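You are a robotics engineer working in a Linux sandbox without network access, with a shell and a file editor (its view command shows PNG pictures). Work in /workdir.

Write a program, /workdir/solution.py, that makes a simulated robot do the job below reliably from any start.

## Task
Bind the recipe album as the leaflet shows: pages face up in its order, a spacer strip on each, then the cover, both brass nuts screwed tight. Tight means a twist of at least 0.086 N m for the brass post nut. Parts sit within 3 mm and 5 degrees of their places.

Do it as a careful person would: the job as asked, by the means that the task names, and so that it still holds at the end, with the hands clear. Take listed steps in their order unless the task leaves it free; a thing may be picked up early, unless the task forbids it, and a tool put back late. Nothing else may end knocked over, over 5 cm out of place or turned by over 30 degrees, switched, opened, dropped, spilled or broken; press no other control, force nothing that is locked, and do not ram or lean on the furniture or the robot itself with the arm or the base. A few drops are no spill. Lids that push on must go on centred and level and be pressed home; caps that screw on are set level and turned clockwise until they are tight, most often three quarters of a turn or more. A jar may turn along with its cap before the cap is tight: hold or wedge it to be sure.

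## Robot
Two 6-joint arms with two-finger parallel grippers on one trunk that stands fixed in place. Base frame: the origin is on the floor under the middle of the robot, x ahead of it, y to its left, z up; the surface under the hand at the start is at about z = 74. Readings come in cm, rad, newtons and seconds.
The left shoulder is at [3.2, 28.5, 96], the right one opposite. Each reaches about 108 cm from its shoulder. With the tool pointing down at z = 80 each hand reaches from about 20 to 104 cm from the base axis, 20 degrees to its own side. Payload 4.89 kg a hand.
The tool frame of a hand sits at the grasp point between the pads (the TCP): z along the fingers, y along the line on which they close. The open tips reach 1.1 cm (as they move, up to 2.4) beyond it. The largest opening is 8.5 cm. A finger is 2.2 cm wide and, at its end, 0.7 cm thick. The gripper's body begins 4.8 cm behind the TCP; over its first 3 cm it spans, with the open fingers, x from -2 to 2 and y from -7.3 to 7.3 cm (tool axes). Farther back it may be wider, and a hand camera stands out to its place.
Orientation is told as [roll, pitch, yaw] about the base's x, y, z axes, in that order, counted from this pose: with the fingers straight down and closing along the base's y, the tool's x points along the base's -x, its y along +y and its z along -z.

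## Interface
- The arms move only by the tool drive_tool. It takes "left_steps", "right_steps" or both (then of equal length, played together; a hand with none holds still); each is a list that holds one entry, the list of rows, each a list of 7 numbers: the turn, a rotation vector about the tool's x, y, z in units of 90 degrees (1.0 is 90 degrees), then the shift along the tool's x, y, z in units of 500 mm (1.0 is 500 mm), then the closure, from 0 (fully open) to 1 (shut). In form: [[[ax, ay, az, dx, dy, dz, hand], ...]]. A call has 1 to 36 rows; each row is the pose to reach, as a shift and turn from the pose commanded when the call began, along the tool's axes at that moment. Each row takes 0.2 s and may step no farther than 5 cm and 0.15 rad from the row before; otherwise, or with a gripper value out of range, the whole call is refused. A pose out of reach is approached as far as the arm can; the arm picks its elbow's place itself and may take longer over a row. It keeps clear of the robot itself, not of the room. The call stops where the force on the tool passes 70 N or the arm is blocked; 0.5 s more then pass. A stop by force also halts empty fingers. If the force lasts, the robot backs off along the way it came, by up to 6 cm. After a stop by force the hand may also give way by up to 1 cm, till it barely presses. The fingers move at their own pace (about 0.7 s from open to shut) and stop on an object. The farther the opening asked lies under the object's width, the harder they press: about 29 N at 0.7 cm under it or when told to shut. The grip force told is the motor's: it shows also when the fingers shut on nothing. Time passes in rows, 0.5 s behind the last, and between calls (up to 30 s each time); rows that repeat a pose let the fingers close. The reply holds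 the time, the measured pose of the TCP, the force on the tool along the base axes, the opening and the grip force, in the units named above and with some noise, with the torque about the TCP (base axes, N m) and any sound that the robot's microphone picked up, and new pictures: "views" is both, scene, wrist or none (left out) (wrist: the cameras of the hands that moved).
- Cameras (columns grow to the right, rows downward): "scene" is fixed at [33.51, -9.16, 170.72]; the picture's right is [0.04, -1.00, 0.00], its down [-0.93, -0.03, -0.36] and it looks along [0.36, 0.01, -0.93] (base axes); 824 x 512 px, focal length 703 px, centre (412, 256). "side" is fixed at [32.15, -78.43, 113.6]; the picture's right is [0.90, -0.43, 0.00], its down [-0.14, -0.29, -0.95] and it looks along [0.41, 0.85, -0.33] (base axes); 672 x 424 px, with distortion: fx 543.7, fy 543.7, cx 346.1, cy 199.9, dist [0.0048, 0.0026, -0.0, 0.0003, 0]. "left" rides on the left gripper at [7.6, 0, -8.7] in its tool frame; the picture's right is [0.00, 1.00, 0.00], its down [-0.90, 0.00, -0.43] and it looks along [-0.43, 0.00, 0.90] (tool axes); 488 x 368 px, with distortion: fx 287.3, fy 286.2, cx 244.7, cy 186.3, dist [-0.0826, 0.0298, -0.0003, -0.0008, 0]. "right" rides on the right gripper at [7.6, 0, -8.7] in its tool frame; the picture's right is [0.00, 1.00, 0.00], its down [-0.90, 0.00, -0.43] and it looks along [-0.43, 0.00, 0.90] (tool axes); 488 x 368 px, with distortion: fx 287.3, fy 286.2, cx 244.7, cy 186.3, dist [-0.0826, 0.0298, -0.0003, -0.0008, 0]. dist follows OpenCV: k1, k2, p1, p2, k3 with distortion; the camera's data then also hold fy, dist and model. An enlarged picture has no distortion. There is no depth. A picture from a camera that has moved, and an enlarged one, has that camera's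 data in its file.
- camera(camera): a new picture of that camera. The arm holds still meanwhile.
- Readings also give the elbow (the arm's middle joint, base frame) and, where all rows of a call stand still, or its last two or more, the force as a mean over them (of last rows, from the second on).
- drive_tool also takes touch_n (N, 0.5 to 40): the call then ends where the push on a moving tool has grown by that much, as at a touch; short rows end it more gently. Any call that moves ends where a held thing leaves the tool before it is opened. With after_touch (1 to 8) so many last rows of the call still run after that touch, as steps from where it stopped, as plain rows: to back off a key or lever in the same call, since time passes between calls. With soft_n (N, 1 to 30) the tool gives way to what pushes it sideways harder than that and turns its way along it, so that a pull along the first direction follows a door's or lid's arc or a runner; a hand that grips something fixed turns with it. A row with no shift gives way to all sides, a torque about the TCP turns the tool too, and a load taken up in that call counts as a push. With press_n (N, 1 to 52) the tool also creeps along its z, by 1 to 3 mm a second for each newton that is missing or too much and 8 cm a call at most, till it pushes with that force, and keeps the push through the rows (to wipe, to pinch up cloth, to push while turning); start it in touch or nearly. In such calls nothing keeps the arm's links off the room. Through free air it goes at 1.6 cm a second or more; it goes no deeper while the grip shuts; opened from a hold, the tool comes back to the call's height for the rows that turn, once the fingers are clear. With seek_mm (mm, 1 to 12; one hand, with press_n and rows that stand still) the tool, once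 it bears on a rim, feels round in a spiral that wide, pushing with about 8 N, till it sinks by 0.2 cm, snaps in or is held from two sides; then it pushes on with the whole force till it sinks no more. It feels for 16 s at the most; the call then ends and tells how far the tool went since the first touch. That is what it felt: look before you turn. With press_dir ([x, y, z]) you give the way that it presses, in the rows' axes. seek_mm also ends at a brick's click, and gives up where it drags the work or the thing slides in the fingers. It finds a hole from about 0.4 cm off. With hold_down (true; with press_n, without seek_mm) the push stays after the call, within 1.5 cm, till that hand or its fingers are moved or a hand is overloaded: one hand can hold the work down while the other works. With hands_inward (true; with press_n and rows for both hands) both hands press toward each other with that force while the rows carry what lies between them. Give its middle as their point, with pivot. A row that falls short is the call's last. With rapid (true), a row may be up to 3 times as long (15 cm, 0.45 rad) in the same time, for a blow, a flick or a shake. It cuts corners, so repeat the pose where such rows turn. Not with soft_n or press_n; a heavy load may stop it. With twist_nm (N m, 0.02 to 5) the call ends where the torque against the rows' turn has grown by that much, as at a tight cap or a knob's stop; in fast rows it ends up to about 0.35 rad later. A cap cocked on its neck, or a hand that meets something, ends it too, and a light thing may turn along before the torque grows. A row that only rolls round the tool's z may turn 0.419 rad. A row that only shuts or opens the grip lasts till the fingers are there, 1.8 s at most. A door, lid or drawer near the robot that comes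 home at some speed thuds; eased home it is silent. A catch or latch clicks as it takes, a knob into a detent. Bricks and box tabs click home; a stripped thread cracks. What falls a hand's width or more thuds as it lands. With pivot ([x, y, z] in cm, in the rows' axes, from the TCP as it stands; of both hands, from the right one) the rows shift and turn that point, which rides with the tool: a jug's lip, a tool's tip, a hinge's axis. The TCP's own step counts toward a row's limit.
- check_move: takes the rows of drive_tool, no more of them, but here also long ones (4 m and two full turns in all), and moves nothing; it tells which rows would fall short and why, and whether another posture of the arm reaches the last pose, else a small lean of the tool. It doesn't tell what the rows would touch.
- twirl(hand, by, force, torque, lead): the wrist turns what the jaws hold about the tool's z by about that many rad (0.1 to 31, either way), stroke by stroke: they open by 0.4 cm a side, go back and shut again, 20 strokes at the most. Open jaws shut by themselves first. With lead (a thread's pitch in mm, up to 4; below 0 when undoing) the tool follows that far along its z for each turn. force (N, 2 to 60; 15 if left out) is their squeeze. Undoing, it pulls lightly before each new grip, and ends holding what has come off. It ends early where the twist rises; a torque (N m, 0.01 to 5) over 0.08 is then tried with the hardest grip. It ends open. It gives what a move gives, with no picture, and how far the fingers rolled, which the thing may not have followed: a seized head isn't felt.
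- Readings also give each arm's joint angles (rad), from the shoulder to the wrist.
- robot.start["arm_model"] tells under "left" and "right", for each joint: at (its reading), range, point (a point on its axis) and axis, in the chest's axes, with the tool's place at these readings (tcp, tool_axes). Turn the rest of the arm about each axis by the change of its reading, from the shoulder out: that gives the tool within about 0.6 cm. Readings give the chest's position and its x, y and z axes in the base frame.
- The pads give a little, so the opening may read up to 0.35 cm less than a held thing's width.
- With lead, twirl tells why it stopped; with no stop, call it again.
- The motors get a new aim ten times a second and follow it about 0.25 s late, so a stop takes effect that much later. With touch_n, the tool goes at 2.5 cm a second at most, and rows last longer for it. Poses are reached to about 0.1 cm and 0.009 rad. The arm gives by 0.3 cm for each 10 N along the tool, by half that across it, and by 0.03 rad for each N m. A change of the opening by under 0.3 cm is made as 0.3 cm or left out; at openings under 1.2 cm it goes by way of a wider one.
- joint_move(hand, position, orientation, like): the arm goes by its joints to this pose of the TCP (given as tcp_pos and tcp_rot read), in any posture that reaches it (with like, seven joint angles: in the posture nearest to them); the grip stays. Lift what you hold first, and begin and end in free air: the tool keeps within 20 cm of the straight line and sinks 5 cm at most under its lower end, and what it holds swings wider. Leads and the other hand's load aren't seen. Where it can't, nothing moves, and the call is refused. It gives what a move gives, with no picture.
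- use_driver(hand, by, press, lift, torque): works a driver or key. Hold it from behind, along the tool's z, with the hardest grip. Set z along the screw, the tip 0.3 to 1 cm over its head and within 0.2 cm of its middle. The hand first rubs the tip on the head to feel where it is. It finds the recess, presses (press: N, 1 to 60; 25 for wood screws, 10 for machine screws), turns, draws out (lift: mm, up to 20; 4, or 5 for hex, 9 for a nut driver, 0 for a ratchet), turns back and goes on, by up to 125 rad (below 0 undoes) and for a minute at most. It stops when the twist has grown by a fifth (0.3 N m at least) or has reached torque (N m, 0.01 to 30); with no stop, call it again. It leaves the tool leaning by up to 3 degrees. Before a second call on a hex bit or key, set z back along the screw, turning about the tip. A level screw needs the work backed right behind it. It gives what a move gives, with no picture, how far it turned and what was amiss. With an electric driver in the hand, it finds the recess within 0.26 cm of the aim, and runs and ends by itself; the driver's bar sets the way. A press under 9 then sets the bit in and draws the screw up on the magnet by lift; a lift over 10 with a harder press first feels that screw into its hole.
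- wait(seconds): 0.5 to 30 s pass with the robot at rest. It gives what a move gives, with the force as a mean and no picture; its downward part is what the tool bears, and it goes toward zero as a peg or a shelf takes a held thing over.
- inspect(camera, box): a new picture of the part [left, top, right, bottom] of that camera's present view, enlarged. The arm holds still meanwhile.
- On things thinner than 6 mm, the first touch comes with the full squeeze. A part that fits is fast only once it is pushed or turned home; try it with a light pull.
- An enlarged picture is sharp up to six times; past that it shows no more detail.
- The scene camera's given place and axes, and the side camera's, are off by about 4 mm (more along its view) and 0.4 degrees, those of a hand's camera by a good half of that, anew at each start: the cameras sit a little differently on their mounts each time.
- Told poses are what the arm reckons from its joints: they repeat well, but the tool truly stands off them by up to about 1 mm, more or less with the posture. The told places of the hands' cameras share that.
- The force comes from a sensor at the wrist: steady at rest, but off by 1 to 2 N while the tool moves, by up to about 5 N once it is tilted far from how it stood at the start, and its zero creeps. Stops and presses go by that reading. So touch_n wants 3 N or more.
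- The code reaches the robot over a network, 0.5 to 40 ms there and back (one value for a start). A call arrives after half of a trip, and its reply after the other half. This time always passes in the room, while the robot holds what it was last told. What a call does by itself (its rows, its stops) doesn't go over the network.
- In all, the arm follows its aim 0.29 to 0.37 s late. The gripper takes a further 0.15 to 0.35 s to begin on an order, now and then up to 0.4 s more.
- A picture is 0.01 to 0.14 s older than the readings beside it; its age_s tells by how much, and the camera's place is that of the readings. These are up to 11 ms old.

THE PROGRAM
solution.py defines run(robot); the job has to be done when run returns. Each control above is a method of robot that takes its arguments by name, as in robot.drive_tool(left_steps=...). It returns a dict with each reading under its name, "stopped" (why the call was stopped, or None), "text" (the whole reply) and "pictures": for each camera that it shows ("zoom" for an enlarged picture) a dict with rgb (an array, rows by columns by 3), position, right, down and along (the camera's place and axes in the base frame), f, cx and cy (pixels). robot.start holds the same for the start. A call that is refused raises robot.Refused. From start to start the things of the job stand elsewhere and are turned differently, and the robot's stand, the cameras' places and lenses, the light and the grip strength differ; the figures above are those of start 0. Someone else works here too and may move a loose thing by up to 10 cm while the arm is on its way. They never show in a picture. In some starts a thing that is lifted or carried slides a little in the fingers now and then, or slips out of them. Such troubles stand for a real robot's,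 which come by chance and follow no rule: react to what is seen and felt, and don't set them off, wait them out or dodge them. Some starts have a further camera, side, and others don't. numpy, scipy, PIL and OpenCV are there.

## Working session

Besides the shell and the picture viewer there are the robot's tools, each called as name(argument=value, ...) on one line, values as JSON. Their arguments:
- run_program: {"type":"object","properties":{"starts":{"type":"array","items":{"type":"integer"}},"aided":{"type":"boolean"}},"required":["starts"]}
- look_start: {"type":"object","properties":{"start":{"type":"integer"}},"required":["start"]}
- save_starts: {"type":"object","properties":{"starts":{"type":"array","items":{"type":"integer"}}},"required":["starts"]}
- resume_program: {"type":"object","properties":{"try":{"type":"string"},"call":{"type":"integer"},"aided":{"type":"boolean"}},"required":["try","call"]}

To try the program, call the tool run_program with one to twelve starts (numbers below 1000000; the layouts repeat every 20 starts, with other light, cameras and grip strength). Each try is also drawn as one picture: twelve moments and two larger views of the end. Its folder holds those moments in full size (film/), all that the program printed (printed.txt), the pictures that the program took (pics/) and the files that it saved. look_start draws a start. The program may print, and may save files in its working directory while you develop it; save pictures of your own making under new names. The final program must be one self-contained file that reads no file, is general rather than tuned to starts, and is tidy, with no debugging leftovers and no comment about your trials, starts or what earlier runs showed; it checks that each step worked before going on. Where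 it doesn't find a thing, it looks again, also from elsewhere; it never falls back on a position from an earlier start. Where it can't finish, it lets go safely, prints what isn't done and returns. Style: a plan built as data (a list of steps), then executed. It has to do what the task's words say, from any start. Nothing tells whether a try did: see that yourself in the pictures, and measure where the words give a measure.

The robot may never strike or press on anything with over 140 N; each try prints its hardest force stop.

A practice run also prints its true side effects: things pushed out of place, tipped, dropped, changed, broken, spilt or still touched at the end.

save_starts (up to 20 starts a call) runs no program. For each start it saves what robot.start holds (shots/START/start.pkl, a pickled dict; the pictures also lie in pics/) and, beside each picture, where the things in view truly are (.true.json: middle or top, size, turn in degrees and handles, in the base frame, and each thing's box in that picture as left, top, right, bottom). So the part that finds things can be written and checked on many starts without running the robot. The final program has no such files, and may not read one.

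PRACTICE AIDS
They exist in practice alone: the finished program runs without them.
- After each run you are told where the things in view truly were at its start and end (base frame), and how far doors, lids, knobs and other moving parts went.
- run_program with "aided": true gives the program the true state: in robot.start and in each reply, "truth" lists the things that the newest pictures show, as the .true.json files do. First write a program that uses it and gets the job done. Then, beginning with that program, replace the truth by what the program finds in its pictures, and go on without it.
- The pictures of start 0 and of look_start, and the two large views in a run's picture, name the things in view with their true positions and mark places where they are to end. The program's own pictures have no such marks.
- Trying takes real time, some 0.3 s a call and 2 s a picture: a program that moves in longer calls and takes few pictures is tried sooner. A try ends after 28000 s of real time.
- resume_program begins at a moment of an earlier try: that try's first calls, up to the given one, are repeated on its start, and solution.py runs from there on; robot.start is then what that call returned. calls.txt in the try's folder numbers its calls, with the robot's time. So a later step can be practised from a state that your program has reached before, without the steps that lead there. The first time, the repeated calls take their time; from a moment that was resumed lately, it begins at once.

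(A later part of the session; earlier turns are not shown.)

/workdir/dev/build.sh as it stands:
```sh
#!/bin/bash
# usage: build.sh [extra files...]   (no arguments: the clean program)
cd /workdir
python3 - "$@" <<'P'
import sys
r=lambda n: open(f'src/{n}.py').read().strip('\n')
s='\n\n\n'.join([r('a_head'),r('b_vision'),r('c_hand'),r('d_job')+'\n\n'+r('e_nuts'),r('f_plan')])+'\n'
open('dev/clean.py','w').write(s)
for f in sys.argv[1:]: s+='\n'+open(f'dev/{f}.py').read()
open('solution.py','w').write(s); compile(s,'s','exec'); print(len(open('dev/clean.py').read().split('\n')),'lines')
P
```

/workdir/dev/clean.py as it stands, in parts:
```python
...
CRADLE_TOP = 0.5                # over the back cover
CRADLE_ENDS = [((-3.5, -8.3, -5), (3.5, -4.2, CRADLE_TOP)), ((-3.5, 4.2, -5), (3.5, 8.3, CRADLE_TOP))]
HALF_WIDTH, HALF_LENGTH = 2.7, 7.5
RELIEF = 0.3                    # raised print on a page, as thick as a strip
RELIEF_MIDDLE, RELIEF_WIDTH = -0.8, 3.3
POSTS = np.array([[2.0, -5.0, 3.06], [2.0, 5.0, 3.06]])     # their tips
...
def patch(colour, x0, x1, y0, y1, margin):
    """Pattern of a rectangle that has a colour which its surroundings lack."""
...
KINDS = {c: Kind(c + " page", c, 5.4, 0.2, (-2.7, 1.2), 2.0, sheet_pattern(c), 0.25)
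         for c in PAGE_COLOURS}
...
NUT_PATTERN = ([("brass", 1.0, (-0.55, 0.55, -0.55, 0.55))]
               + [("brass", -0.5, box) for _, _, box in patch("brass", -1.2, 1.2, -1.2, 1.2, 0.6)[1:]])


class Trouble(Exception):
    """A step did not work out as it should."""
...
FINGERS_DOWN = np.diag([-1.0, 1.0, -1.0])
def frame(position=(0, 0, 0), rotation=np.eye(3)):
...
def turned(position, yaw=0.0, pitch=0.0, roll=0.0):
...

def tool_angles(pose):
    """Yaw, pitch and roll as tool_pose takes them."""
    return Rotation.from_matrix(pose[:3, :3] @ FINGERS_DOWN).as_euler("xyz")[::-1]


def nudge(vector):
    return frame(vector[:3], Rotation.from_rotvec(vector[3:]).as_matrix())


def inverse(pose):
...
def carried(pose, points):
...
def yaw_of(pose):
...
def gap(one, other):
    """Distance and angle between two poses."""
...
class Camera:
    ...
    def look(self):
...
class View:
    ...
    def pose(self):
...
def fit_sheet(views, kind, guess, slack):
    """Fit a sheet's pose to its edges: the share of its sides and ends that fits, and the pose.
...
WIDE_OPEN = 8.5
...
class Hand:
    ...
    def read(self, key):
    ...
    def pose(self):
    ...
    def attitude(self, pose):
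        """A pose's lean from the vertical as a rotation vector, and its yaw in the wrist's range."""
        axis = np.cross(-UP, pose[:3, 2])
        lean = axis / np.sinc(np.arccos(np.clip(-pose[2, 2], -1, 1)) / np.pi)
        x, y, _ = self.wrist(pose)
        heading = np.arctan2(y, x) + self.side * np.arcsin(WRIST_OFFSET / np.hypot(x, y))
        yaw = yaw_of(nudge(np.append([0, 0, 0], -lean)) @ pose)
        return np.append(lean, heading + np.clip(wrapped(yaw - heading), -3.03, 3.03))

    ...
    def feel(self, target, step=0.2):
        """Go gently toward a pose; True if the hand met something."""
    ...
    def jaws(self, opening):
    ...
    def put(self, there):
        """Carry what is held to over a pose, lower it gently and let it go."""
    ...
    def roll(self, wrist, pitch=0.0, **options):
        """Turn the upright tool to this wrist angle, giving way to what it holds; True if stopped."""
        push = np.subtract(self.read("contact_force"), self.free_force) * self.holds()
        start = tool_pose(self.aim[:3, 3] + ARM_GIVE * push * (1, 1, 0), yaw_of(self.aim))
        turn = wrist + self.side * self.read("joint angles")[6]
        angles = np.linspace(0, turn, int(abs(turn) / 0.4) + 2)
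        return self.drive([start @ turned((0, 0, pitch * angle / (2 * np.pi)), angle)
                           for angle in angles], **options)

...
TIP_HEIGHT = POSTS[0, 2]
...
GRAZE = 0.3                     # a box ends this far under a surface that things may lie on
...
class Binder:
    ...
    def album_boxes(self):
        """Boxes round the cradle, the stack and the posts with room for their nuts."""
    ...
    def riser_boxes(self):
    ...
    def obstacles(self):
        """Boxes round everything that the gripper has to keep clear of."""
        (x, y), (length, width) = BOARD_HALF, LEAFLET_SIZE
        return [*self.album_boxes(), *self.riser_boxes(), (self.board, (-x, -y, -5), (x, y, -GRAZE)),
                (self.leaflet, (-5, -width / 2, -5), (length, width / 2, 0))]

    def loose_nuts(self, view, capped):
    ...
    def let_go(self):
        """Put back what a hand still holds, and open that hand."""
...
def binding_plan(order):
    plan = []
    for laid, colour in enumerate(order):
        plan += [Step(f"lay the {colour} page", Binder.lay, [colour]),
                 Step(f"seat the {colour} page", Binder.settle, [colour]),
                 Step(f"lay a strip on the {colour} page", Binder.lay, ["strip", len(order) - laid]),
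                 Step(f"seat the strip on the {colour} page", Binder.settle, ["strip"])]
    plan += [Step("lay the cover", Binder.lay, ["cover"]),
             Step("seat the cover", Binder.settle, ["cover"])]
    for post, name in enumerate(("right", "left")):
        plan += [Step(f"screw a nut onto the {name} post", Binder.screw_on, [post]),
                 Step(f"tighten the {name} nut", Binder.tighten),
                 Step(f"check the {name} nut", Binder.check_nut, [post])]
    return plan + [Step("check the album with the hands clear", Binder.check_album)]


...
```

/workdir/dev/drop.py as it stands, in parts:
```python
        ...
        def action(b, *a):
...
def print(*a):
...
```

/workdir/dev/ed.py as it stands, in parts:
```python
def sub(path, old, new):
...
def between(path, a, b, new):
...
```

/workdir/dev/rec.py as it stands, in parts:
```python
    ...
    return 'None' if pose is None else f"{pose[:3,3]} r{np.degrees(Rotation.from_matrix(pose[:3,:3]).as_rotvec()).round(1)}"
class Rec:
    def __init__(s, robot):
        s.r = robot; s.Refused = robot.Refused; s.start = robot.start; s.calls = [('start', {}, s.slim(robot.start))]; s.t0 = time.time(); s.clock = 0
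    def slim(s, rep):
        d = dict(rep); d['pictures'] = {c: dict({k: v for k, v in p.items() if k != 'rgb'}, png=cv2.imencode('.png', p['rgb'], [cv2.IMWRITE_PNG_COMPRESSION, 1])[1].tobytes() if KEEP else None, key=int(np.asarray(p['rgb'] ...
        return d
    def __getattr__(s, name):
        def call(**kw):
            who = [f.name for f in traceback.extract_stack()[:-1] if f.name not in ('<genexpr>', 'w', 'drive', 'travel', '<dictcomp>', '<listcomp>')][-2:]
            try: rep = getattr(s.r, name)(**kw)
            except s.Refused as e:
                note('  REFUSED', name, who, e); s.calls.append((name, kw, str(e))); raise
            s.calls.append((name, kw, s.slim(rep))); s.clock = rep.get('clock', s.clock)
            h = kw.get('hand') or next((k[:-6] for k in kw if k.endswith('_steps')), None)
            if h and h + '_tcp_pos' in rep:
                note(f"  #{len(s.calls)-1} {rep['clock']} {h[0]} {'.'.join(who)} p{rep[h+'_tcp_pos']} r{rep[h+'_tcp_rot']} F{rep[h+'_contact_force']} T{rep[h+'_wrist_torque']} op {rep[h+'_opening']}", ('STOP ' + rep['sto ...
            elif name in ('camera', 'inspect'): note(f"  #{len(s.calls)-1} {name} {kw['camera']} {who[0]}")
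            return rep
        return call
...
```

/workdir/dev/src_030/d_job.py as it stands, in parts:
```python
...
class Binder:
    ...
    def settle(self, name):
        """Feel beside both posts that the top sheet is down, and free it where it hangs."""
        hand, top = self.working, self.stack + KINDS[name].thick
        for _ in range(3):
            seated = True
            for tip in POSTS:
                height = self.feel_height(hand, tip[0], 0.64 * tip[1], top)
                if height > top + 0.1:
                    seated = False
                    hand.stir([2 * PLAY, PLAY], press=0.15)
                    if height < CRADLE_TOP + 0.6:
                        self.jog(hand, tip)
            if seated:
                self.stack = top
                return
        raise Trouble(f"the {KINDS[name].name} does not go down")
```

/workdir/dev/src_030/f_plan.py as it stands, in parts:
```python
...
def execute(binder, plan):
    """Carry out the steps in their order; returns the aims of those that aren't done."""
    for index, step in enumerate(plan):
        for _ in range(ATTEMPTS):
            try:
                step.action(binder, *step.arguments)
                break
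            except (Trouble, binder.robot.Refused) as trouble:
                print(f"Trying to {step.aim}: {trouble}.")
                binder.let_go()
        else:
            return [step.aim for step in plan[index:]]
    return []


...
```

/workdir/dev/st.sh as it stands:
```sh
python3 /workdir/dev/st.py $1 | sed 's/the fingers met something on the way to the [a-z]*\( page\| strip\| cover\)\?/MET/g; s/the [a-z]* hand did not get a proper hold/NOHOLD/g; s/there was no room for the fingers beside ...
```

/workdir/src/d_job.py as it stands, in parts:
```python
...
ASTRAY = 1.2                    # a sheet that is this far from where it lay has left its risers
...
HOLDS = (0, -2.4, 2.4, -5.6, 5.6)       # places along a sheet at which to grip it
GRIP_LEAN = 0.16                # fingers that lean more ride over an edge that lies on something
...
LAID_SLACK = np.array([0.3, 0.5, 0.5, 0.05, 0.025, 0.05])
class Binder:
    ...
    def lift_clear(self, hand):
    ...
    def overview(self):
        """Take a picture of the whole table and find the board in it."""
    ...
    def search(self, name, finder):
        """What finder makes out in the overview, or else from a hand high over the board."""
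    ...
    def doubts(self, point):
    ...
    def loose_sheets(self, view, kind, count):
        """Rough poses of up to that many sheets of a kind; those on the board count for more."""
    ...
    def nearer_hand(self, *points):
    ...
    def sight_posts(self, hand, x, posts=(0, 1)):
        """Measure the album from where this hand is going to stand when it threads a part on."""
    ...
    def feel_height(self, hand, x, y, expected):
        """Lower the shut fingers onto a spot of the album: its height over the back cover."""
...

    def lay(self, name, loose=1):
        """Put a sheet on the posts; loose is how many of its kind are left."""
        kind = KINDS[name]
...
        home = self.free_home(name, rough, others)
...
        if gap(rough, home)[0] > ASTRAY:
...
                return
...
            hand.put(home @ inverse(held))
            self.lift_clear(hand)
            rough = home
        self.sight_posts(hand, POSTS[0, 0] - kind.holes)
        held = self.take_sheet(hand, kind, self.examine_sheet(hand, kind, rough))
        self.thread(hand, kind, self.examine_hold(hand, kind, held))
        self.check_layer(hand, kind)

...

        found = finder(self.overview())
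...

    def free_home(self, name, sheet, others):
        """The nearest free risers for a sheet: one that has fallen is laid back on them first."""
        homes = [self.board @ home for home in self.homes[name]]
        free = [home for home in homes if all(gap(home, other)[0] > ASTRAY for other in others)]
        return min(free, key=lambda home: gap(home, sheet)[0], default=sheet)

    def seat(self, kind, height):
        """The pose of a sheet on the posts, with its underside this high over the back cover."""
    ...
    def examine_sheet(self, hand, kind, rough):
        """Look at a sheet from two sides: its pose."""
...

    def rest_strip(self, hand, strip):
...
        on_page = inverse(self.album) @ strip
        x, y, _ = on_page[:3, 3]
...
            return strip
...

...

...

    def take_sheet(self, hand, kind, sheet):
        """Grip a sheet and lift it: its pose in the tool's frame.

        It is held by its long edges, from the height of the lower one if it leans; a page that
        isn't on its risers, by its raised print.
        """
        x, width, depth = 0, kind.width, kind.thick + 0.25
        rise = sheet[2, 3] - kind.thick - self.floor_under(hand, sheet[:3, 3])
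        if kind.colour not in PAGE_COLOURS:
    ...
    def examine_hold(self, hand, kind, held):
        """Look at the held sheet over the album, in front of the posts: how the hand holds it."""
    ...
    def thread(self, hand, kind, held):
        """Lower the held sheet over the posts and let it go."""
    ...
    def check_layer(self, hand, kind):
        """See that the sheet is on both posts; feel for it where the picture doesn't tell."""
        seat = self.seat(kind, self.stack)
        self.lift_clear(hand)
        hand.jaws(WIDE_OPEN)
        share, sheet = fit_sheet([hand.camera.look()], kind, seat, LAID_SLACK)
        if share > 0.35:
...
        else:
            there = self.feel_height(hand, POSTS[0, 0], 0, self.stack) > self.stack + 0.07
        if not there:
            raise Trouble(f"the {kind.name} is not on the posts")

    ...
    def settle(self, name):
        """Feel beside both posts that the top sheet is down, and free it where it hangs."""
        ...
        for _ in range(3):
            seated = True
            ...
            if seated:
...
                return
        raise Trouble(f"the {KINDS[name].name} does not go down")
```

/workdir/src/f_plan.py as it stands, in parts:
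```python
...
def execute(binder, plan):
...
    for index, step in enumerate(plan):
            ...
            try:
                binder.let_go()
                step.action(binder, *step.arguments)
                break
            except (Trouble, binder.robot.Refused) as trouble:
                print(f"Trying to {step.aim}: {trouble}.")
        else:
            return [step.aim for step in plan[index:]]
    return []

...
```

View /workdir/dev/a1.png

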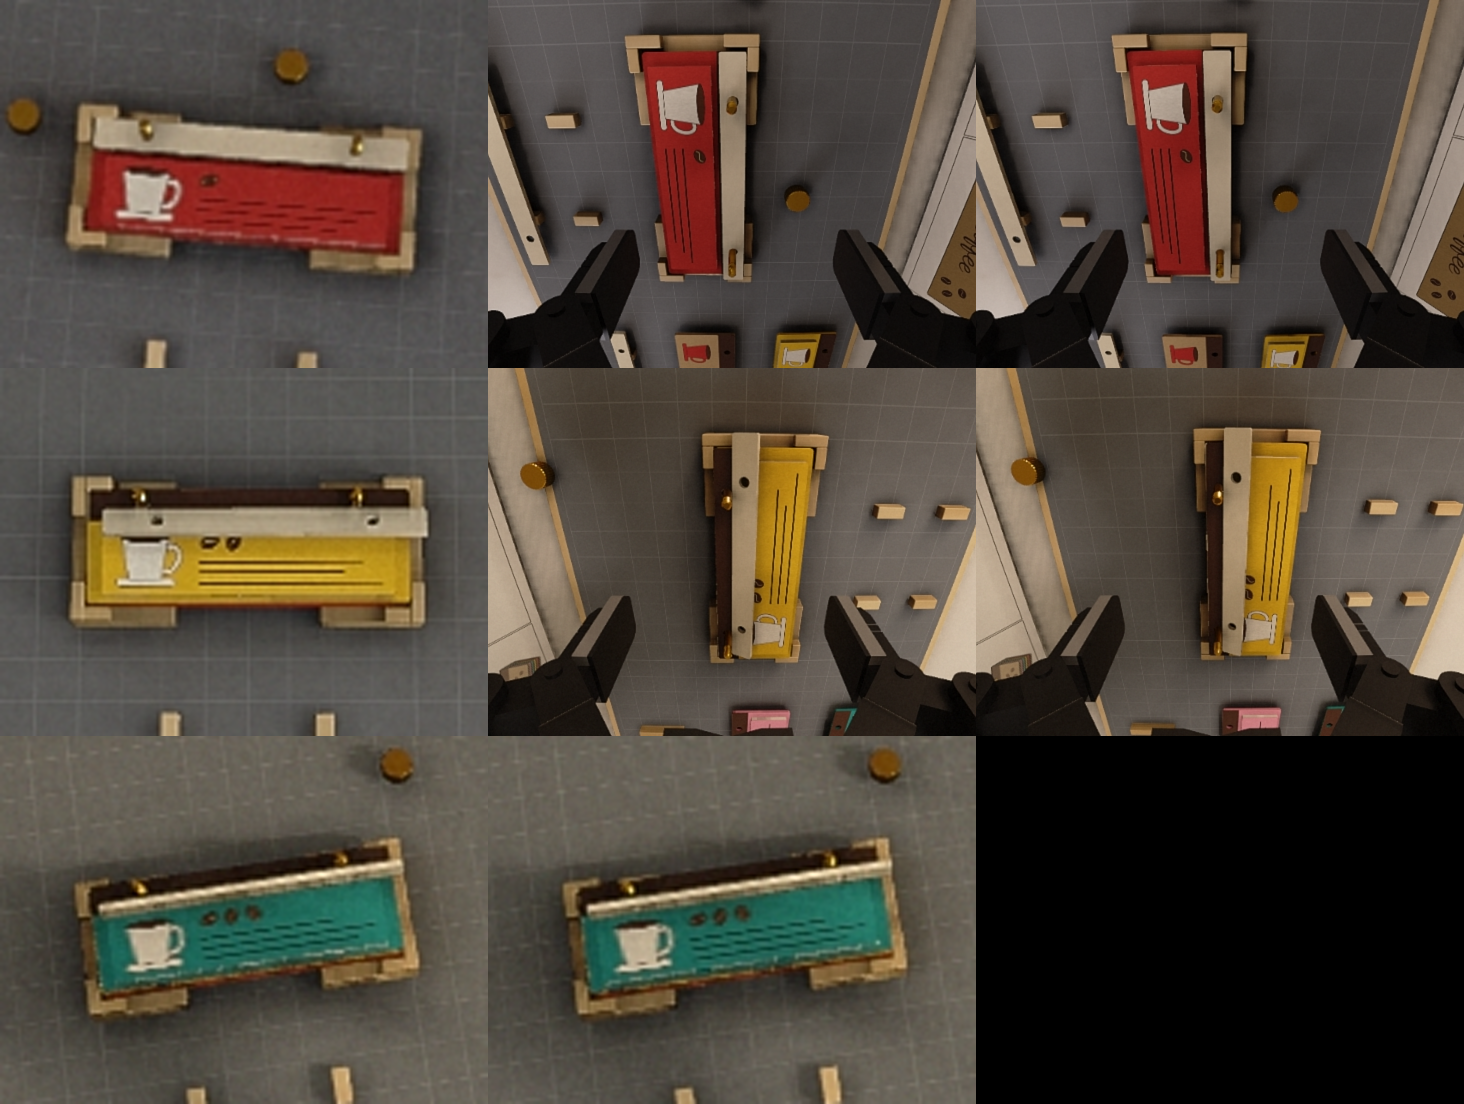

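```bash
cd /workdir; cat dev/ed.py; python3 - <<'E'
exec(open('dev/ed.py').read())
between(D,'    def lay(self, name, loose=1):','    def free_home(', '''    def lay(self, name, loose=1):
        """Put a sheet on the posts; loose is how many of its kind are left."""
        kind = KINDS[name]
        rough, *others = self.find_sheets(kind, loose)
        home = self.free_home(name, rough, others)
        hand = self.working = self.nearer_hand(rough[:3, 3], home[:3, 3])
        if gap(rough, home)[0] > ASTRAY:
            fallen = self.examine_sheet(hand, kind, rough)
            if self.on_posts(kind, fallen):
                return
            held = self.take_sheet(hand, kind, fallen)
            hand.put(home @ inverse(held))
            self.lift_clear(hand)
            rough = home
        self.sight_posts(hand, POSTS[0, 0] - kind.holes)
        held = self.take_sheet(hand, kind, self.examine_sheet(hand, kind, rough))
        self.thread(hand, kind, self.examine_hold(hand, kind, held))
        self.check_layer(hand, kind)

    def find_sheets(self, kind, loose):
        """Rough poses of the loose sheets of a kind, the one to take first."""
        def finder(view):
            return self.loose_sheets(view, kind, loose + len(self.blanks))

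        found = finder(self.overview())
        if sum(not self.doubts(sheet[:3, 3]) for sheet in found) < loose:
            if not kind.holes:
                self.sweep_groove(self.working)
            found = self.search(kind.name, finder)
        return sorted(found, key=lambda pose: (self.doubts(pose[:3, 3]), gap(pose, self.album)[0]))

''')
between(D,'    def rest_strip(','    def take_sheet(', '''    def rest_strip(self, hand, strip):
        """How a strip must lie if it has fallen onto the top page: flat on its print."""
        on_page = inverse(self.album) @ strip
        x, y, _ = on_page[:3, 3]
        if not (-HALF_WIDTH < x < POSTS[0, 0] - ON_POST and abs(y) < 5 and on_page[1, 1] > 0.99):
            return strip
        if x > RELIEF_MIDDLE + RELIEF_WIDTH / 2 - 0.4:
            self.sweep_groove(hand)
            raise Trouble("the spacer strip had to be pushed away from the posts")
        return turned((*strip[:2, 3], hand.album_z + self.stack + 2 * RELIEF), yaw_of(strip))

    def sweep_groove(self, hand):
        """Push what may have fallen between the posts and the top page's print onto that print."""
        self.sight_posts(hand, POSTS[0, 0])
        self.feel_height(hand, HALF_WIDTH - 0.1, 0, self.stack)
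        start = hand.pose
        for shift in ((0, 0, 0.1), (-0.65, 0, 0.1), (-0.65, 0, 0.47), (-2.0, 0, 0.47)):
            hand.feel(frame(self.album[:3, :3] @ shift) @ start)

    def on_posts(self, kind, sheet):
        holes = carried(inverse(self.album) @ sheet, [(kind.holes, y, 0) for y in POSTS[:, 1]])
        off = holes - POSTS
        return np.all(np.abs(off[:, :2]) < (ON_POST, 3.0)) and off[:, 2].mean() < -0.1

''')
sub(D,'''        seat = self.seat(kind, self.stack)
        self.lift_clear(hand)
        hand.jaws(WIDE_OPEN)
        share, sheet = fit_sheet([hand.camera.look()], kind, seat, LAID_SLACK)
        if share > 0.35:
            holes = np.array([(kind.holes, y, 0) for y in POSTS[:, 1]])
            there = np.abs(carried(inverse(seat) @ sheet, holes) - holes)[:, 0].max() < 0.45
''','''        seat = self.seat(kind, self.stack)
        self.lift_clear(hand)
        hand.jaws(WIDE_OPEN)
        share, sheet = fit_sheet([hand.camera.look()], kind, seat, LAID_SLACK)
        if share > 0.35:
            there = self.on_posts(kind, sheet)
''')
sub(D,'''                self.stack = top
''','''                self.stack, self.blanks = top, []
''')
sub(D,'''HOLDS = (0,''','''ON_POST = 0.5                   # a hole that is seen this near a post has the post in it
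HOLDS = (0,''')
sub(F,'''            try:
                step.action(binder, *step.arguments)
''','''            try:
                binder.let_go()
                step.action(binder, *step.arguments)
''')
sub(F,'''                print(f"Trying to {step.aim}: {trouble}.")
                binder.let_go()
''','''                print(f"Trying to {step.aim}: {trouble}.")
''')
sub(F,'''"""Carry out the steps in their order; returns the aims of those that aren't done."""''','''"""Carry out the steps in their order, each from empty hands; returns the aims not reached."""''')
E
# check_layer heights in earlier logs
python3 - <<'E'
import glob,re,numpy as np
o={}
for f in glob.glob('/workdir/runs/0[23]*/log.txt'):
    for l in open(f):
        m=re.search(r'fit_sheet (\w+ \w+) zs0.5 \[(.*?)\] r.*guess \[(.*?)\] r.*share (\S+)',l)
        if m and float(m[4])>0.35: o.setdefault(m[1],[]).append(np.array(m[2].split(),float)-np.array(m[3].split(),float))
for k,v in o.items(): v=np.array(v); print(k,len(v),v.min(0).round(2),v.max(0).round(2),np.percentile(v[:,2],[50,95,99]).round(2))
E
dev/build.sh; awk 'length>100{print FILENAME": "FNR": "length}' src/*.py
```

```text
def sub(path, old, new):
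    s=open(path).read(); assert s.count(old)==1,(path,old,s.count(old)); open(path,'w').write(s.replace(old,new))
def between(path, a, b, new):
    s=open(path).read(); i=s.index(a); j=s.index(b,i) if b else len(s); open(path,'w').write(s[:i]+new+s[j:])
A,B,C,D,E,F=[f'src/{n}.py' for n in ('a_head','b_vision','c_hand','d_job','e_nuts','f_plan')]
red page 68 [-0.09 -0.08 -0.05] [0.12 0.11 0.33] [0.04 0.28 0.32]
spacer strip 227 [-0.14 -0.25 -0.07] [0.12 2.02 1.38] [0.13 0.54 1.29]
yellow page 65 [-0.06 -0.11 -0.06] [0.14 0.09 0.11] [0.01 0.08 0.1 ]
teal page 55 [-0.09 -0.08 -0.07] [0.1  0.11 0.18] [0.   0.04 0.11]
pink page 49 [-0.06 -0.07 -0.04] [0.09 0.1  0.08] [0.03 0.07 0.08]
title cover 47 [-0.09 -0.71 -0.04] [0.09 0.05 0.82] [0.23 0.74 0.82]
1457 lines
src/a_head.py: 24: 102
src/a_head.py: 82: 103
src/c_hand.py: 71: 101
src/c_hand.py: 166: 102
src/e_nuts.py: 7: 101
src/f_plan.py: 20: 101
```

```bash
cd /workdir; python3 - <<'E'
exec(open('dev/ed.py').read())
between(D,'    def on_posts(','    def take_sheet(','''    def off_posts(self, kind, sheet):
        """How far a sheet's holes are from the tips of the posts: across, along and above."""
        holes = carried(inverse(self.album) @ sheet, [(kind.holes, y, 0) for y in POSTS[:, 1]])
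        return np.append(np.abs(holes - POSTS)[:, :2].max(axis=0), holes[:, 2].mean() - TIP_HEIGHT)

''')
sub(D,'if self.on_posts(kind, fallen):','if np.all(self.off_posts(kind, fallen) < (ON_POST, 3.0, 0.0)):')
sub(D,'there = self.on_posts(kind, sheet)','there = self.off_posts(kind, sheet)[0] < ON_POST')
sub(A,'''CRADLE_ENDS = [((-3.5, -8.3, -5), (3.5, -4.2, CRADLE_TOP)), ((-3.5, 4.2, -5), (3.5, 8.3, CRADLE_TOP))]
''','''CRADLE_ENDS = [((-3.5, y, -5), (3.5, y + 4.1, CRADLE_TOP)) for y in (-8.3, 4.2)]
''')
sub(A,'''               + [("brass", -0.5, box) for _, _, box in patch("brass", -1.2, 1.2, -1.2, 1.2, 0.6)[1:]])
''','''               + [(c, 2 * w, box) for c, w, box in patch("brass", -1.2, 1.2, -1.2, 1.2, 0.6)[1:]])
''')
sub(C,'''"""A pose's lean from the vertical as a rotation vector, and its yaw in the wrist's range."""''','''"""A pose's lean as a rotation vector, and its yaw within the wrist's range."""''')
sub(C,'''"""Turn the upright tool to this wrist angle, giving way to what it holds; True if stopped."""''','''"""Turn the upright tool to a wrist angle, giving way to what it holds; True if stopped."""''')
sub(E,'''        return [*self.album_boxes(), *self.riser_boxes(), (self.board, (-x, -y, -5), (x, y, -GRAZE)),
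''','''        return [*self.album_boxes(), *self.riser_boxes(),
                (self.board, (-x, -y, -5), (x, y, -GRAZE)),
''')
sub(F,'''    for laid, colour in enumerate(order):
''','''    for laid, colour in enumerate(order):
        strips_left = len(order) - laid
''')
sub(F,'["strip", len(order) - laid]','["strip", strips_left]')
E
dev/build.sh; awk 'length>100{print FILENAME": "FNR": "length}' src/*.py
python3 - <<'E'
import ast,re
s=open('/workdir/dev/clean.py').read(); t=ast.parse(s)
names={n.name for n in ast.walk(t) if isinstance(n,(ast.FunctionDef,ast.ClassDef))}|{n.id for n in ast.walk(t) if isinstance(n,ast.Name) and n.id.isupper()}
print('unused',[n for n in names if len(re.findall(r'\b'+n+r'\b',s))<2])
for f in ast.walk(t):
    if isinstance(f,ast.FunctionDef):
        st={n.id for n in ast.walk(f) if isinstance(n,ast.Name) and isinstance(n.ctx,ast.Store)}|{a.arg for a in f.args.args}
        ld={n.id for n in ast.walk(f) if isinstance(n,ast.Name) and isinstance(n.ctx,ast.Load)}
        if st-ld-{'_'}: print(f.name,st-ld-{'_'})
E
cat dev/f_sheets.py; dev/build.sh rec drop f_sheets
```

```text
1459 lines
unused ['tool_angles']
across {'self'}
take_nut {'self'}
set_down {'self'}
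def dev_filter(plan): return [s for s in plan if "nut" not in s.aim and "check" not in s.aim]
1459 lines
```

```bash
cd /workdir; python3 - <<'E'
exec(open('dev/ed.py').read())
between(A,'def tool_angles(','def nudge(','')
sub('dev/rec.py','class Rec:','''def tool_angles(pose): return Rotation.from_matrix(pose[:3, :3] @ FINGERS_DOWN).as_euler("xyz")[::-1]
class Rec:''')
E
dev/build.sh rec drop f_sheets
```

```text
1454 lines
```

run_program(starts=[54,98,92,103,104,106,107,109], aided=true)

```text
start 54: the program ran to its end; ended at 1077 s after 752 calls; force stops 0; side effects: none; picture: runs/031_start54/film.png
truly, at the start (base frame, cm): red recipe page middle [77.7, 24.0, 76.1], turned -90.0 degrees; spacer strip middle [60.5, 1.0, 76.0], turned -90.0 degrees; yellow recipe page middle [77.7, -22.0, 76.1], turned -90.0 degrees; spacer strip middle [56.0, 1.0, 76.0], turned -90.0 degrees; teal recipe page middle [58.3, 24.0, 76.1], turned -90.0 degrees; spacer strip middle [60.5, -22.0, 76.0], turned -90.0 degrees; pink recipe page middle [68.0, 24.0, 76.1], turned -90.0 degrees; spacer strip middle [56.0, -22.0, 76.0], turned -90.0 degrees; album title cover middle [68.5, -22.0, 76.0], turned -90.0 degrees; brass post nut middle [71.9, 12.0, 75.6], turned 50.0 degrees; brass post nut middle [75.4, -0.8, 75.6], turned -80.0 degrees; album back cover middle [69.0, 1.0, 77.9], turned -90.0 degrees; grey project board middle [68.0, 1.0, 75.5], turned -90.0 degrees
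truly, at the end (base frame, cm): red recipe page middle [69.2, 1.3, 76.8], turned -89.0 degrees; spacer strip middle [71.2, 1.4, 76.9], turned -89.0 degrees; yellow recipe page middle [69.2, 1.4, 77.3], turned -89.0 degrees; spacer strip middle [71.2, 1.3, 77.4], turned -90.0 degrees; teal recipe page middle [69.1, 1.3, 77.8], turned -89.0 degrees; spacer strip middle [71.2, 1.4, 77.9], turned -89.0 degrees; pink recipe page middle [69.2, 1.3, 78.3], turned -89.0 degrees; spacer strip middle [71.2, 1.4, 78.4], turned -89.0 degrees; album title cover middle [69.1, 1.3, 78.7], turned -89.0 degrees; brass post nut middle [72.0, 12.3, 75.6], turned 50.0 degrees; brass post nut middle [75.6, -0.5, 75.6], turned -80.0 degrees
The album is bound: red, yellow, teal, pink, the cover, both nuts tigh
clock 1076.7 real 2011 calls 753

start 98: the program ran to its end; ended at 458 s after 326 calls; force stops 0; side effects: none; picture: runs/031_start98/film.png
truly, at the start (base frame, cm): red recipe page middle [82.7, 19.0, 76.1], turned -90.0 degrees; spacer strip middle [65.5, -4.0, 76.0], turned -90.0 degrees; yellow recipe page middle [82.7, -27.0, 76.1], turned -90.0 degrees; spacer strip middle [61.0, -4.0, 76.0], turned -90.0 degrees; teal recipe page middle [63.3, 19.0, 76.1], turned -90.0 degrees; spacer strip middle [65.5, -27.0, 76.0], turned -90.0 degrees; pink recipe page middle [73.0, 19.0, 76.1], turned -90.0 degrees; spacer strip middle [61.0, -27.0, 76.0], turned -90.0 degrees; album title cover middle [73.5, -27.0, 76.0], turned -90.0 degrees; brass post nut middle [90.9, 13.0, 74.8], turned -10.0 degrees; brass post nut middle [87.8, -9.9, 75.6], turned -172.0 degrees; album back cover middle [74.0, -4.0, 77.9], turned -90.0 degrees; grey project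 board middle [73.0, -4.0, 75.5], turned -90.0 degrees
truly, at the end (base frame, cm): red recipe page middle [73.9, -4.0, 76.8], turned -90.0 degrees; spacer strip middle [74.6, -5.1, 77.2], turned -90.0 degrees; yellow recipe page middle [82.7, -27.0, 76.1], turned -90.0 degrees; spacer strip middle [61.0, -4.0, 76.0], turned -90.0 degrees; teal recipe page middle [63.3, 19.0, 76.1], turned -90.0 degrees; spacer strip middle [65.5, -27.0, 76.0], turned -90.0 degrees; pink recipe page middle [72.7, 18.9, 76.1], turned -86.0 degrees; spacer strip middle [61.0, -27.0, 76.0], turned -90.0 degrees; album title cover middle [73.5, -27.0, 76.0], turned -90.0 degrees; brass post nut middle [90.9, 13.0, 74.8], turned -10.0 degrees; brass post nut middle [87.8, -9.9, 75.6], turned -172.0 degrees
Not done: lay a strip on the red page; seat the strip on the red page;
clock 458.0 real 551 calls 327

start 92: the program ran to its end; ended at 1111 s after 797 calls; force stops 0; side effects: none; picture: runs/031_start92/film.png
truly, at the start (base frame, cm): red recipe page middle [82.7, 24.0, 76.1], turned -90.0 degrees; spacer strip middle [65.5, 1.0, 76.0], turned -90.0 degrees; yellow recipe page middle [82.7, -22.0, 76.1], turned -90.0 degrees; spacer strip middle [61.0, 1.0, 76.0], turned -90.0 degrees; teal recipe page middle [63.3, 24.0, 76.1], turned -90.0 degrees; spacer strip middle [65.5, -22.0, 76.0], turned -90.0 degrees; pink recipe page middle [73.0, 24.0, 76.1], turned -90.0 degrees; spacer strip middle [61.0, -22.0, 76.0], turned -90.0 degrees; album title cover middle [73.5, -22.0, 76.0], turned -90.0 degrees; brass post nut middle [87.3, -11.0, 75.6], turned -58.0 degrees; brass post nut middle [81.6, -7.8, 75.6], turned 78.0 degrees; album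 back cover middle [74.0, 1.0, 77.9], turned -90.0 degrees; grey project board middle [73.0, 1.0, 75.5], turned -90.0 degrees
truly, at the end (base frame, cm): red recipe page middle [74.2, 1.1, 76.8], turned -90.0 degrees; spacer strip middle [76.2, 1.1, 76.9], turned -90.0 degrees; yellow recipe page middle [74.2, 1.1, 77.3], turned -89.0 degrees; spacer strip middle [76.2, 1.1, 77.4], turned -90.0 degrees; teal recipe page middle [74.2, 1.1, 77.8], turned -90.0 degrees; spacer strip middle [76.2, 1.1, 77.9], turned -90.0 degrees; pink recipe page middle [74.2, 1.1, 78.3], turned -90.0 degrees; spacer strip middle [76.1, 1.1, 78.4], turned -90.0 degrees; album title cover middle [74.2, 1.0, 78.7], turned -90.0 degrees; brass post nut middle [87.4, -11.0, 75.6], turned -58.0 degrees; brass post nut middle [81.7, -7.8, 75.6], turned 78.0 degrees
The album is bound: red, yellow, teal, pink, the cover, both nuts tigh
clock 1110.7 real 2106 calls 798

start 103: the program ran to its end; ended at 1054 s after 744 calls; force stops 0; side effects: none; picture: runs/031_start103/film.png
truly, at the start (base frame, cm): red recipe page middle [72.7, 24.0, 76.1], turned -90.0 degrees; spacer strip middle [55.5, 1.0, 76.0], turned -90.0 degrees; yellow recipe page middle [72.7, -22.0, 76.1], turned -90.0 degrees; spacer strip middle [51.0, 1.0, 76.0], turned -90.0 degrees; teal recipe page middle [53.3, 24.0, 76.1], turned -90.0 degrees; spacer strip middle [55.5, -22.0, 76.0], turned -90.0 degrees; pink recipe page middle [63.0, 24.0, 76.1], turned -90.0 degrees; spacer strip middle [51.0, -22.0, 76.0], turned -90.0 degrees; album title cover middle [63.5, -22.0, 76.0], turned -90.0 degrees; brass post nut middle [70.0, 10.0, 75.6], turned -175.0 degrees; brass post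 nut middle [63.4, -12.1, 75.6], turned 66.0 degrees; album back cover middle [64.0, 1.0, 77.9], turned -90.0 degrees; grey project board middle [63.0, 1.0, 75.5], turned -90.0 degrees
truly, at the end (base frame, cm): red recipe page middle [64.1, 1.0, 76.8], turned -90.0 degrees; spacer strip middle [66.1, 0.9, 76.9], turned -90.0 degrees; yellow recipe page middle [64.1, 0.9, 77.3], turned -90.0 degrees; spacer strip middle [66.1, 1.0, 77.4], turned -90.0 degrees; teal recipe page middle [64.1, 0.9, 77.8], turned -90.0 degrees; spacer strip middle [66.1, 0.9, 77.9], turned -90.0 degrees; pink recipe page middle [64.1, 0.9, 78.3], turned -90.0 degrees; spacer strip middle [66.1, 1.0, 78.4], turned -90.0 degrees; album title cover middle [64.1, 1.0, 78.7], turned -90.0 degrees; brass post nut middle [70.0, 10.0, 75.6], turned -175.0 degrees; brass post nut middle [63.4, -12.1, 75.6], turned 66.0 degrees
The album is bound: red, yellow, teal, pink, the cover, both nuts tigh
clock 1053.7 real 2037 calls 745

start 104: the program ran to its end; ended at 998 s after 702 calls; force stops 0; side effects: none; picture: runs/031_start104/film.png
truly, at the start (base frame, cm): red recipe page middle [72.7, 24.0, 76.1], turned -90.0 degrees; spacer strip middle [55.5, 1.0, 76.0], turned -90.0 degrees; yellow recipe page middle [72.7, -22.0, 76.1], turned -90.0 degrees; spacer strip middle [51.0, 1.0, 76.0], turned -90.0 degrees; teal recipe page middle [53.3, 24.0, 76.1], turned -90.0 degrees; spacer strip middle [55.5, -22.0, 76.0], turned -90.0 degrees; pink recipe page middle [63.0, 24.0, 76.1], turned -90.0 degrees; spacer strip middle [51.0, -22.0, 76.0], turned -90.0 degrees; album title cover middle [63.5, -22.0, 76.0], turned -90.0 degrees; brass post nut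 middle [63.1, -9.4, 75.6], turned 180.0 degrees; brass post nut middle [79.7, 9.2, 74.8], turned 93.0 degrees; album back cover middle [64.0, 1.0, 77.9], turned -90.0 degrees; grey project board middle [63.0, 1.0, 75.5], turned -90.0 degrees; album leaflet middle [92.2, 0.4, 87.3], turned -90.0 degrees
truly, at the end (base frame, cm): red recipe page middle [64.0, 1.0, 76.8], turned -90.0 degrees; spacer strip middle [66.0, 1.0, 76.9], turned -90.0 degrees; yellow recipe page middle [64.0, 1.0, 77.3], turned -89.0 degrees; spacer strip middle [65.9, 1.0, 77.4], turned -89.0 degrees; teal recipe page middle [64.0, 1.0, 77.8], turned -90.0 degrees; spacer strip middle [66.0, 1.0, 77.9], turned -90.0 degrees; pink recipe page middle [64.0, 1.0, 78.3], turned -89.0 degrees; spacer strip middle [66.0, 1.0, 78.4], turned -90.0 degrees; album title cover middle [64.0, 1.0, 78.7], turned -89.0 degrees; brass post nut middle [71.0, -10.9, 75.6], turned -171.0 degrees; brass post nut middle [79.7, 9.2, 74.8], turned 93.0 degrees
The album is bound: red, yellow, teal, pink, the cover, both nuts tigh
clock 997.6 real 1833 calls 703

start 106: the program ran to its end; ended at 1218 s after 842 calls; force stops 0; side effects: none; picture: runs/031_start106/film.png
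truly, at the start (base frame, cm): red recipe page middle [72.7, 24.0, 76.1], turned -90.0 degrees; spacer strip middle [55.5, 1.0, 76.0], turned -90.0 degrees; yellow recipe page middle [72.7, -22.0, 76.1], turned -90.0 degrees; spacer strip middle [51.0, 1.0, 76.0], turned -90.0 degrees; teal recipe page middle [53.3, 24.0, 76.1], turned -90.0 degrees; spacer strip middle [55.5, -22.0, 76.0], turned -90.0 degrees; pink recipe page middle [63.0, 24.0, 76.1], turned -90.0 degrees; spacer strip middle [51.0, -22.0, 76.0], turned -90.0 degrees; album title cover middle [63.5, -22.0, 76.0], turned -90.0 degrees; brass post nut middle [69.2, 2.7, 75.6], turned 91.0 degrees; brass post nut middle [75.3, -5.6, 75.6], turned 87.0 degrees; album back cover middle [64.0, 1.0, 77.9], turned -90.0 degrees; grey project board middle [63.0, 1.0, 75.5], turned -90.0 degrees; album leaflet middle [90.6, -0.8, 87.3], turned -87.0 degrees
truly, at the end (base frame, cm): red recipe page middle [64.7, 1.0, 76.8], turned -89.0 degrees; spacer strip middle [66.7, 1.0, 76.9], turned -89.0 degrees; yellow recipe page middle [64.7, 1.0, 77.3], turned -89.0 degrees; spacer strip middle [66.7, 1.0, 77.4], turned -89.0 degrees; teal recipe page middle [64.8, 0.9, 77.8], turned -89.0 degrees; spacer strip middle [66.7, 0.9, 77.9], turned -89.0 degrees; pink recipe page middle [64.7, 0.9, 78.3], turned -89.0 degrees; spacer strip middle [65.6, -0.1, 78.7], turned -89.0 degrees; album title cover middle [64.6, -21.8, 76.0], turned -89.0 degrees; brass post nut middle [70.0, 2.8, 75.6], turned 91.0 degrees; brass post nut middle [76.2, -5.4, 75.6], turned 87.0 degrees
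Not done: lay a strip on the pink page; seat the strip on the pink pag
clock 1218.5 real 2466 calls 843

start 107: the program ran to its end; ended at 1109 s after 775 calls; force stops 0; side effects: none; picture: runs/031_start107/film.png
truly, at the start (base frame, cm): red recipe page middle [72.7, 24.0, 76.1], turned -90.0 degrees; spacer strip middle [55.5, 1.0, 76.0], turned -90.0 degrees; yellow recipe page middle [72.7, -22.0, 76.1], turned -90.0 degrees; spacer strip middle [51.0, 1.0, 76.0], turned -90.0 degrees; teal recipe page middle [53.3, 24.0, 76.1], turned -90.0 degrees; spacer strip middle [55.5, -22.0, 76.0], turned -90.0 degrees; pink recipe page middle [63.0, 24.0, 76.1], turned -90.0 degrees; spacer strip middle [51.0, -22.0, 76.0], turned -90.0 degrees; album title cover middle [63.5, -22.0, 76.0], turned -90.0 degrees; brass post nut middle [60.5, 14.2, 75.6], turned -87.0 degrees; brass post nut middle [75.5, 3.3, 75.6], turned -14.0 degrees; album back cover middle [64.0, 1.0, 77.9], turned -90.0 degrees; grey project board middle [63.0, 1.0, 75.5], turned -90.0 degrees
truly, at the end (base frame, cm): red recipe page middle [63.9, 0.9, 76.8], turned -90.0 degrees; spacer strip middle [65.9, 0.9, 76.9], turned -90.0 degrees; yellow recipe page middle [62.7, 0.9, 77.3], turned -90.0 degrees; spacer strip middle [65.9, 0.9, 77.4], turned -90.0 degrees; teal recipe page middle [63.9, 0.9, 77.8], turned -90.0 degrees; spacer strip middle [65.9, 0.9, 77.9], turned -90.0 degrees; pink recipe page middle [64.0, 0.9, 78.3], turned -90.0 degrees; spacer strip middle [65.9, 0.9, 78.4], turned -90.0 degrees; album title cover middle [63.9, 0.9, 78.6], turned -90.0 degrees; brass post nut middle [60.5, 14.2, 75.6], turned -87.0 degrees; brass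 post nut middle [75.5, 3.3, 75.6], turned -14.0 degrees
The album is bound: red, yellow, teal, pink, the cover, both nuts tigh
clock 1108.7 real 2052 calls 776

start 109: the program ran to its end; ended at 1203 s after 825 calls; force stops 0; side effects: none; picture: runs/031_start109/film.png
truly, at the start (base frame, cm): red recipe page middle [72.7, 24.0, 76.1], turned -90.0 degrees; spacer strip middle [55.5, 1.0, 76.0], turned -90.0 degrees; yellow recipe page middle [72.7, -22.0, 76.1], turned -90.0 degrees; spacer strip middle [51.0, 1.0, 76.0], turned -90.0 degrees; teal recipe page middle [53.3, 24.0, 76.1], turned -90.0 degrees; spacer strip middle [55.5, -22.0, 76.0], turned -90.0 degrees; pink recipe page middle [63.0, 24.0, 76.1], turned -90.0 degrees; spacer strip middle [51.0, -22.0, 76.0], turned -90.0 degrees; album title cover middle [63.5, -22.0, 76.0], turned -90.0 degrees; brass post nut middle [76.6, 11.5, 75.6], turned 89.0 degrees; brass post nut middle [62.4, 11.8, 75.6], turned 13.0 degrees; album back cover middle [64.0, 1.0, 77.9], turned -90.0 degrees; grey project board middle [63.0, 1.0, 75.5], turned -90.0 degrees
truly, at the end (base frame, cm): red recipe page middle [64.1, 1.1, 76.8], turned -90.0 degrees; spacer strip middle [66.1, 1.1, 76.9], turned -90.0 degrees; yellow recipe page middle [64.1, 1.1, 77.3], turned -90.0 degrees; spacer strip middle [66.1, 1.1, 77.4], turned -90.0 degrees; teal recipe page middle [64.1, 1.0, 77.8], turned -90.0 degrees; spacer strip middle [66.1, 1.1, 77.9], turned -90.0 degrees; pink recipe page middle [64.1, 1.0, 78.3], turned -90.0 degrees; spacer strip middle [66.0, 1.1, 78.4], turned -90.0 degrees; album title cover middle [64.1, 1.1, 78.7], turned -90.0 degrees; brass post nut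 middle [76.7, 11.5, 75.6], turned 89.0 degrees; brass post nut middle [62.6, 11.8, 75.6], turned 13.0 degrees
The album is bound: red, yellow, teal, pink, the cover, both nuts tigh
clock 1203.2 real 2076 calls 826
```

```bash
cd /workdir; cp -r src dev/src_031; dev/st.sh 031 | sed 's/the spacer strip had to be pushed away from the posts/SWEPT/g' | cut -c1-500; sed -n '/== lay the yellow page/,/== lay a strip on the yellow/p' runs/031_start107/log.txt | sed 's/ T\[[^]]*\]//' | cut -c1-170 | tail -32
```

```text
031_start54 redL* redL[!NOHOLD] sear1 SL* SL1 yelR* yelR[!NOHOLD] yelR[!NOHOLD] yelR[!NOHOLD] yelR1 SL* S[!SWEPT] SL1 teaL* teaL2 SR* SR2 pinL* pinL1 SR* SR1 covR* covR1
031_start92 redL* redL[!LOST] redL[!LOST] redL1 SL* SL2 yelR* yelR[!NOHOLD] yelR1 SL* SL1 teaL* teaL[!NOHOLD] teaL1 SR* SR1 pinL* pinL1 SR* SR1 covR[!LOST] covR[!LOST] covR* covR1
031_start98 redL* redL1 SR* S[!SWEPT] S[!SWEPT] S[!SWEPT] S[!SWEPT] S[!SWEPT] S[!SWEPT] S[!SWEPT] S[!SWEPT] S[!SWEPT]
031_start103 redL* redL3 sear1 SL* SL1 yelR* yelR1 SL* SL4 Sr1 teaL* teaL1 SR* SR1 pinL* pinL1 SR* SR2 covR* covR1
031_start104 redL* redL1 SL* SL1 yelR* yelR1 SL* SL2 teaL* teaL1 SR* SR1 pinL* pinL1 SR* SR1 covR* covR1
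031_start106 redL* redL1 SL* S[!SLID] SL1 yelR* yelR[!NOHOLD] yelR[!LOST] yelR1 SL* SL3 teaL* teaL1 SR* SR1 pinL* pinL[!LOST] pinL2 SR* S[!SWEPT] S[!SWEPT] S[!SWEPT] S[!SWEPT] S[!SWEPT] S[!SWEPT] S[!SWEPT] S[!SWEPT] S[!SWEPT]
031_start107 redL* redL3 sear1 SL* SL2 Sr1 yelR* sear1 SL* S[!SLID] S[!SLID] SL1 teaL* teaL1 SR* SR1 pinL* pinL3 SR* SR1 covR* covR1
031_start109 redL* redL1 SL* SL1 yelR* yelR[!NOHOLD] yel[!SLID] yel[!SLID] yelR1 SL* S[!SLID] S[!SLID] SL1 teaL* teaL1 SR* SR1 pinL* pinL1 SR* SR1 covR* covR1
  #256 390.4 r release.jaws p[64.0, 1.02, 82.13] r[0.009, 0.011, 1.571] F[0.3, 0.2, 0.2] op 5.4 
== lay the yellow page after call 256 clock 390.4 real 486
  #257 391.4 r rise.move p[63.97, 1.02, 83.47] r[0.009, 0.011, 1.571] F[0.0, 0.7, -0.5] op 5.4 
  #258 395.0 r park.move p[45.02, -45.99, 98.03] r[0.0, -0.002, 1.571] F[0.0, 0.2, -0.1] op 8.48 
  #259 camera scene overview
    > overview [62.93  1.04 75.04] r[0. 0. 0.]
  #260 399.8 r examine_sheet.move p[57.73, 1.03, 84.08] r[0.0, 0.0, 1.571] F[-0.3, -0.3, -0.2] op 8.48 
  #261 camera right examine_sheet
  #262 401.1 r examine_sheet.move p[64.69, 1.04, 84.16] r[0.0, 0.0, 1.571] F[-0.5, 0.7, 0.4] op 8.48 
  #263 camera right examine_sheet
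    > fit_sheet yellow page zs1.0 [63.82  0.3  75.76] r[ 0.  32.   0.1] guess [63.73  0.24 76.14] r[0. 0. 0.] share 0.52
    > fit_sheet yellow page zs1.0 [63.82  0.97 78.47] r[  0.3 -30.2   0. ] guess [63.73  1.04 77.64] r[0. 0. 0.] share 0.95
    > locate_sheet [63.82  0.97 78.47] r[  0.3 -30.2   0. ]
== seat the yellow page after call 263 clock 401.1 real 498
  #264 403.1 r feel_height.jaws p[64.68, 1.04, 84.17] r[0.0, 0.0, 1.571] F[-0.1, 0.8, -0.3] op 0.0 
  #265 404.1 r feel_height.move p[66.01, -2.18, 82.19] r[0.0, 0.0, 1.592] F[0.0, 0.7, 0.6] op 0.0 
  #266 405.3 r feel_height.feel p[65.99, -2.15, 82.1] r[0.0, 0.0, 1.592] F[-0.7, 0.7, 1.0] op 0.0 STOP stopped in row 4 (right hand): the force on the tool changed by as 
    > feel_height y -3.2 felt 3.20 expected 0.70
  #267 409.9 r settle.stir p[65.98, -2.13, 81.95] r[0.0, 0.0, 1.592] F[-0.3, 0.8, -0.2] op 0.0 
  #268 411.0 r rise.move p[66.0, -2.12, 82.27] r[-0.002, 0.0, 1.592] F[-0.2, 0.9, 0.1] op 0.0 
  #269 412.2 r feel_height.move p[65.86, 4.27, 82.27] r[-0.002, 0.0, 1.592] F[-0.8, -0.2, -0.1] op 0.0 
  #270 416.0 r feel_height.feel p[65.82, 4.25, 79.58] r[0.0, 0.0, 1.592] F[0.1, 0.0, 1.6] op 0.0 STOP stopped in row 17 (right hand): the force on the tool changed by as 
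    > feel_height y 3.2 felt 0.68 expected 0.70
  #271 417.2 r rise.move p[65.82, 4.28, 82.23] r[-0.002, 0.0, 1.592] F[0.4, 0.3, -0.2] op 0.0 
  #272 418.5 r feel_height.move p[65.94, -2.14, 82.22] r[-0.002, -0.002, 1.592] F[-0.7, 0.6, 0.9] op 0.0 
  #273 422.4 r feel_height.feel p[65.97, -2.14, 79.51] r[0.0, 0.0, 1.592] F[0.0, 0.2, 1.5] op 0.0 STOP stopped in row 17 (right hand): the force on the tool changed by as
    > feel_height y -3.2 felt 0.61 expected 0.70
  #274 423.6 r rise.move p[65.98, -2.12, 82.22] r[-0.002, 0.0, 1.592] F[-0.3, 0.5, -0.2] op 0.0 
  #275 424.9 r feel_height.move p[65.81, 4.29, 82.24] r[-0.002, 0.0, 1.594] F[0.2, 0.5, 0.6] op 0.0 
  #276 428.7 r feel_height.feel p[65.83, 4.26, 79.56] r[0.0, 0.0, 1.592] F[-0.1, 0.5, 1.3] op 0.0 STOP stopped in row 17 (right hand): the force on the tool changed by as
    > feel_height y 3.2 felt 0.66 expected 0.70
== lay a strip on the yellow page after call 276 clock 428.7 real 561
```

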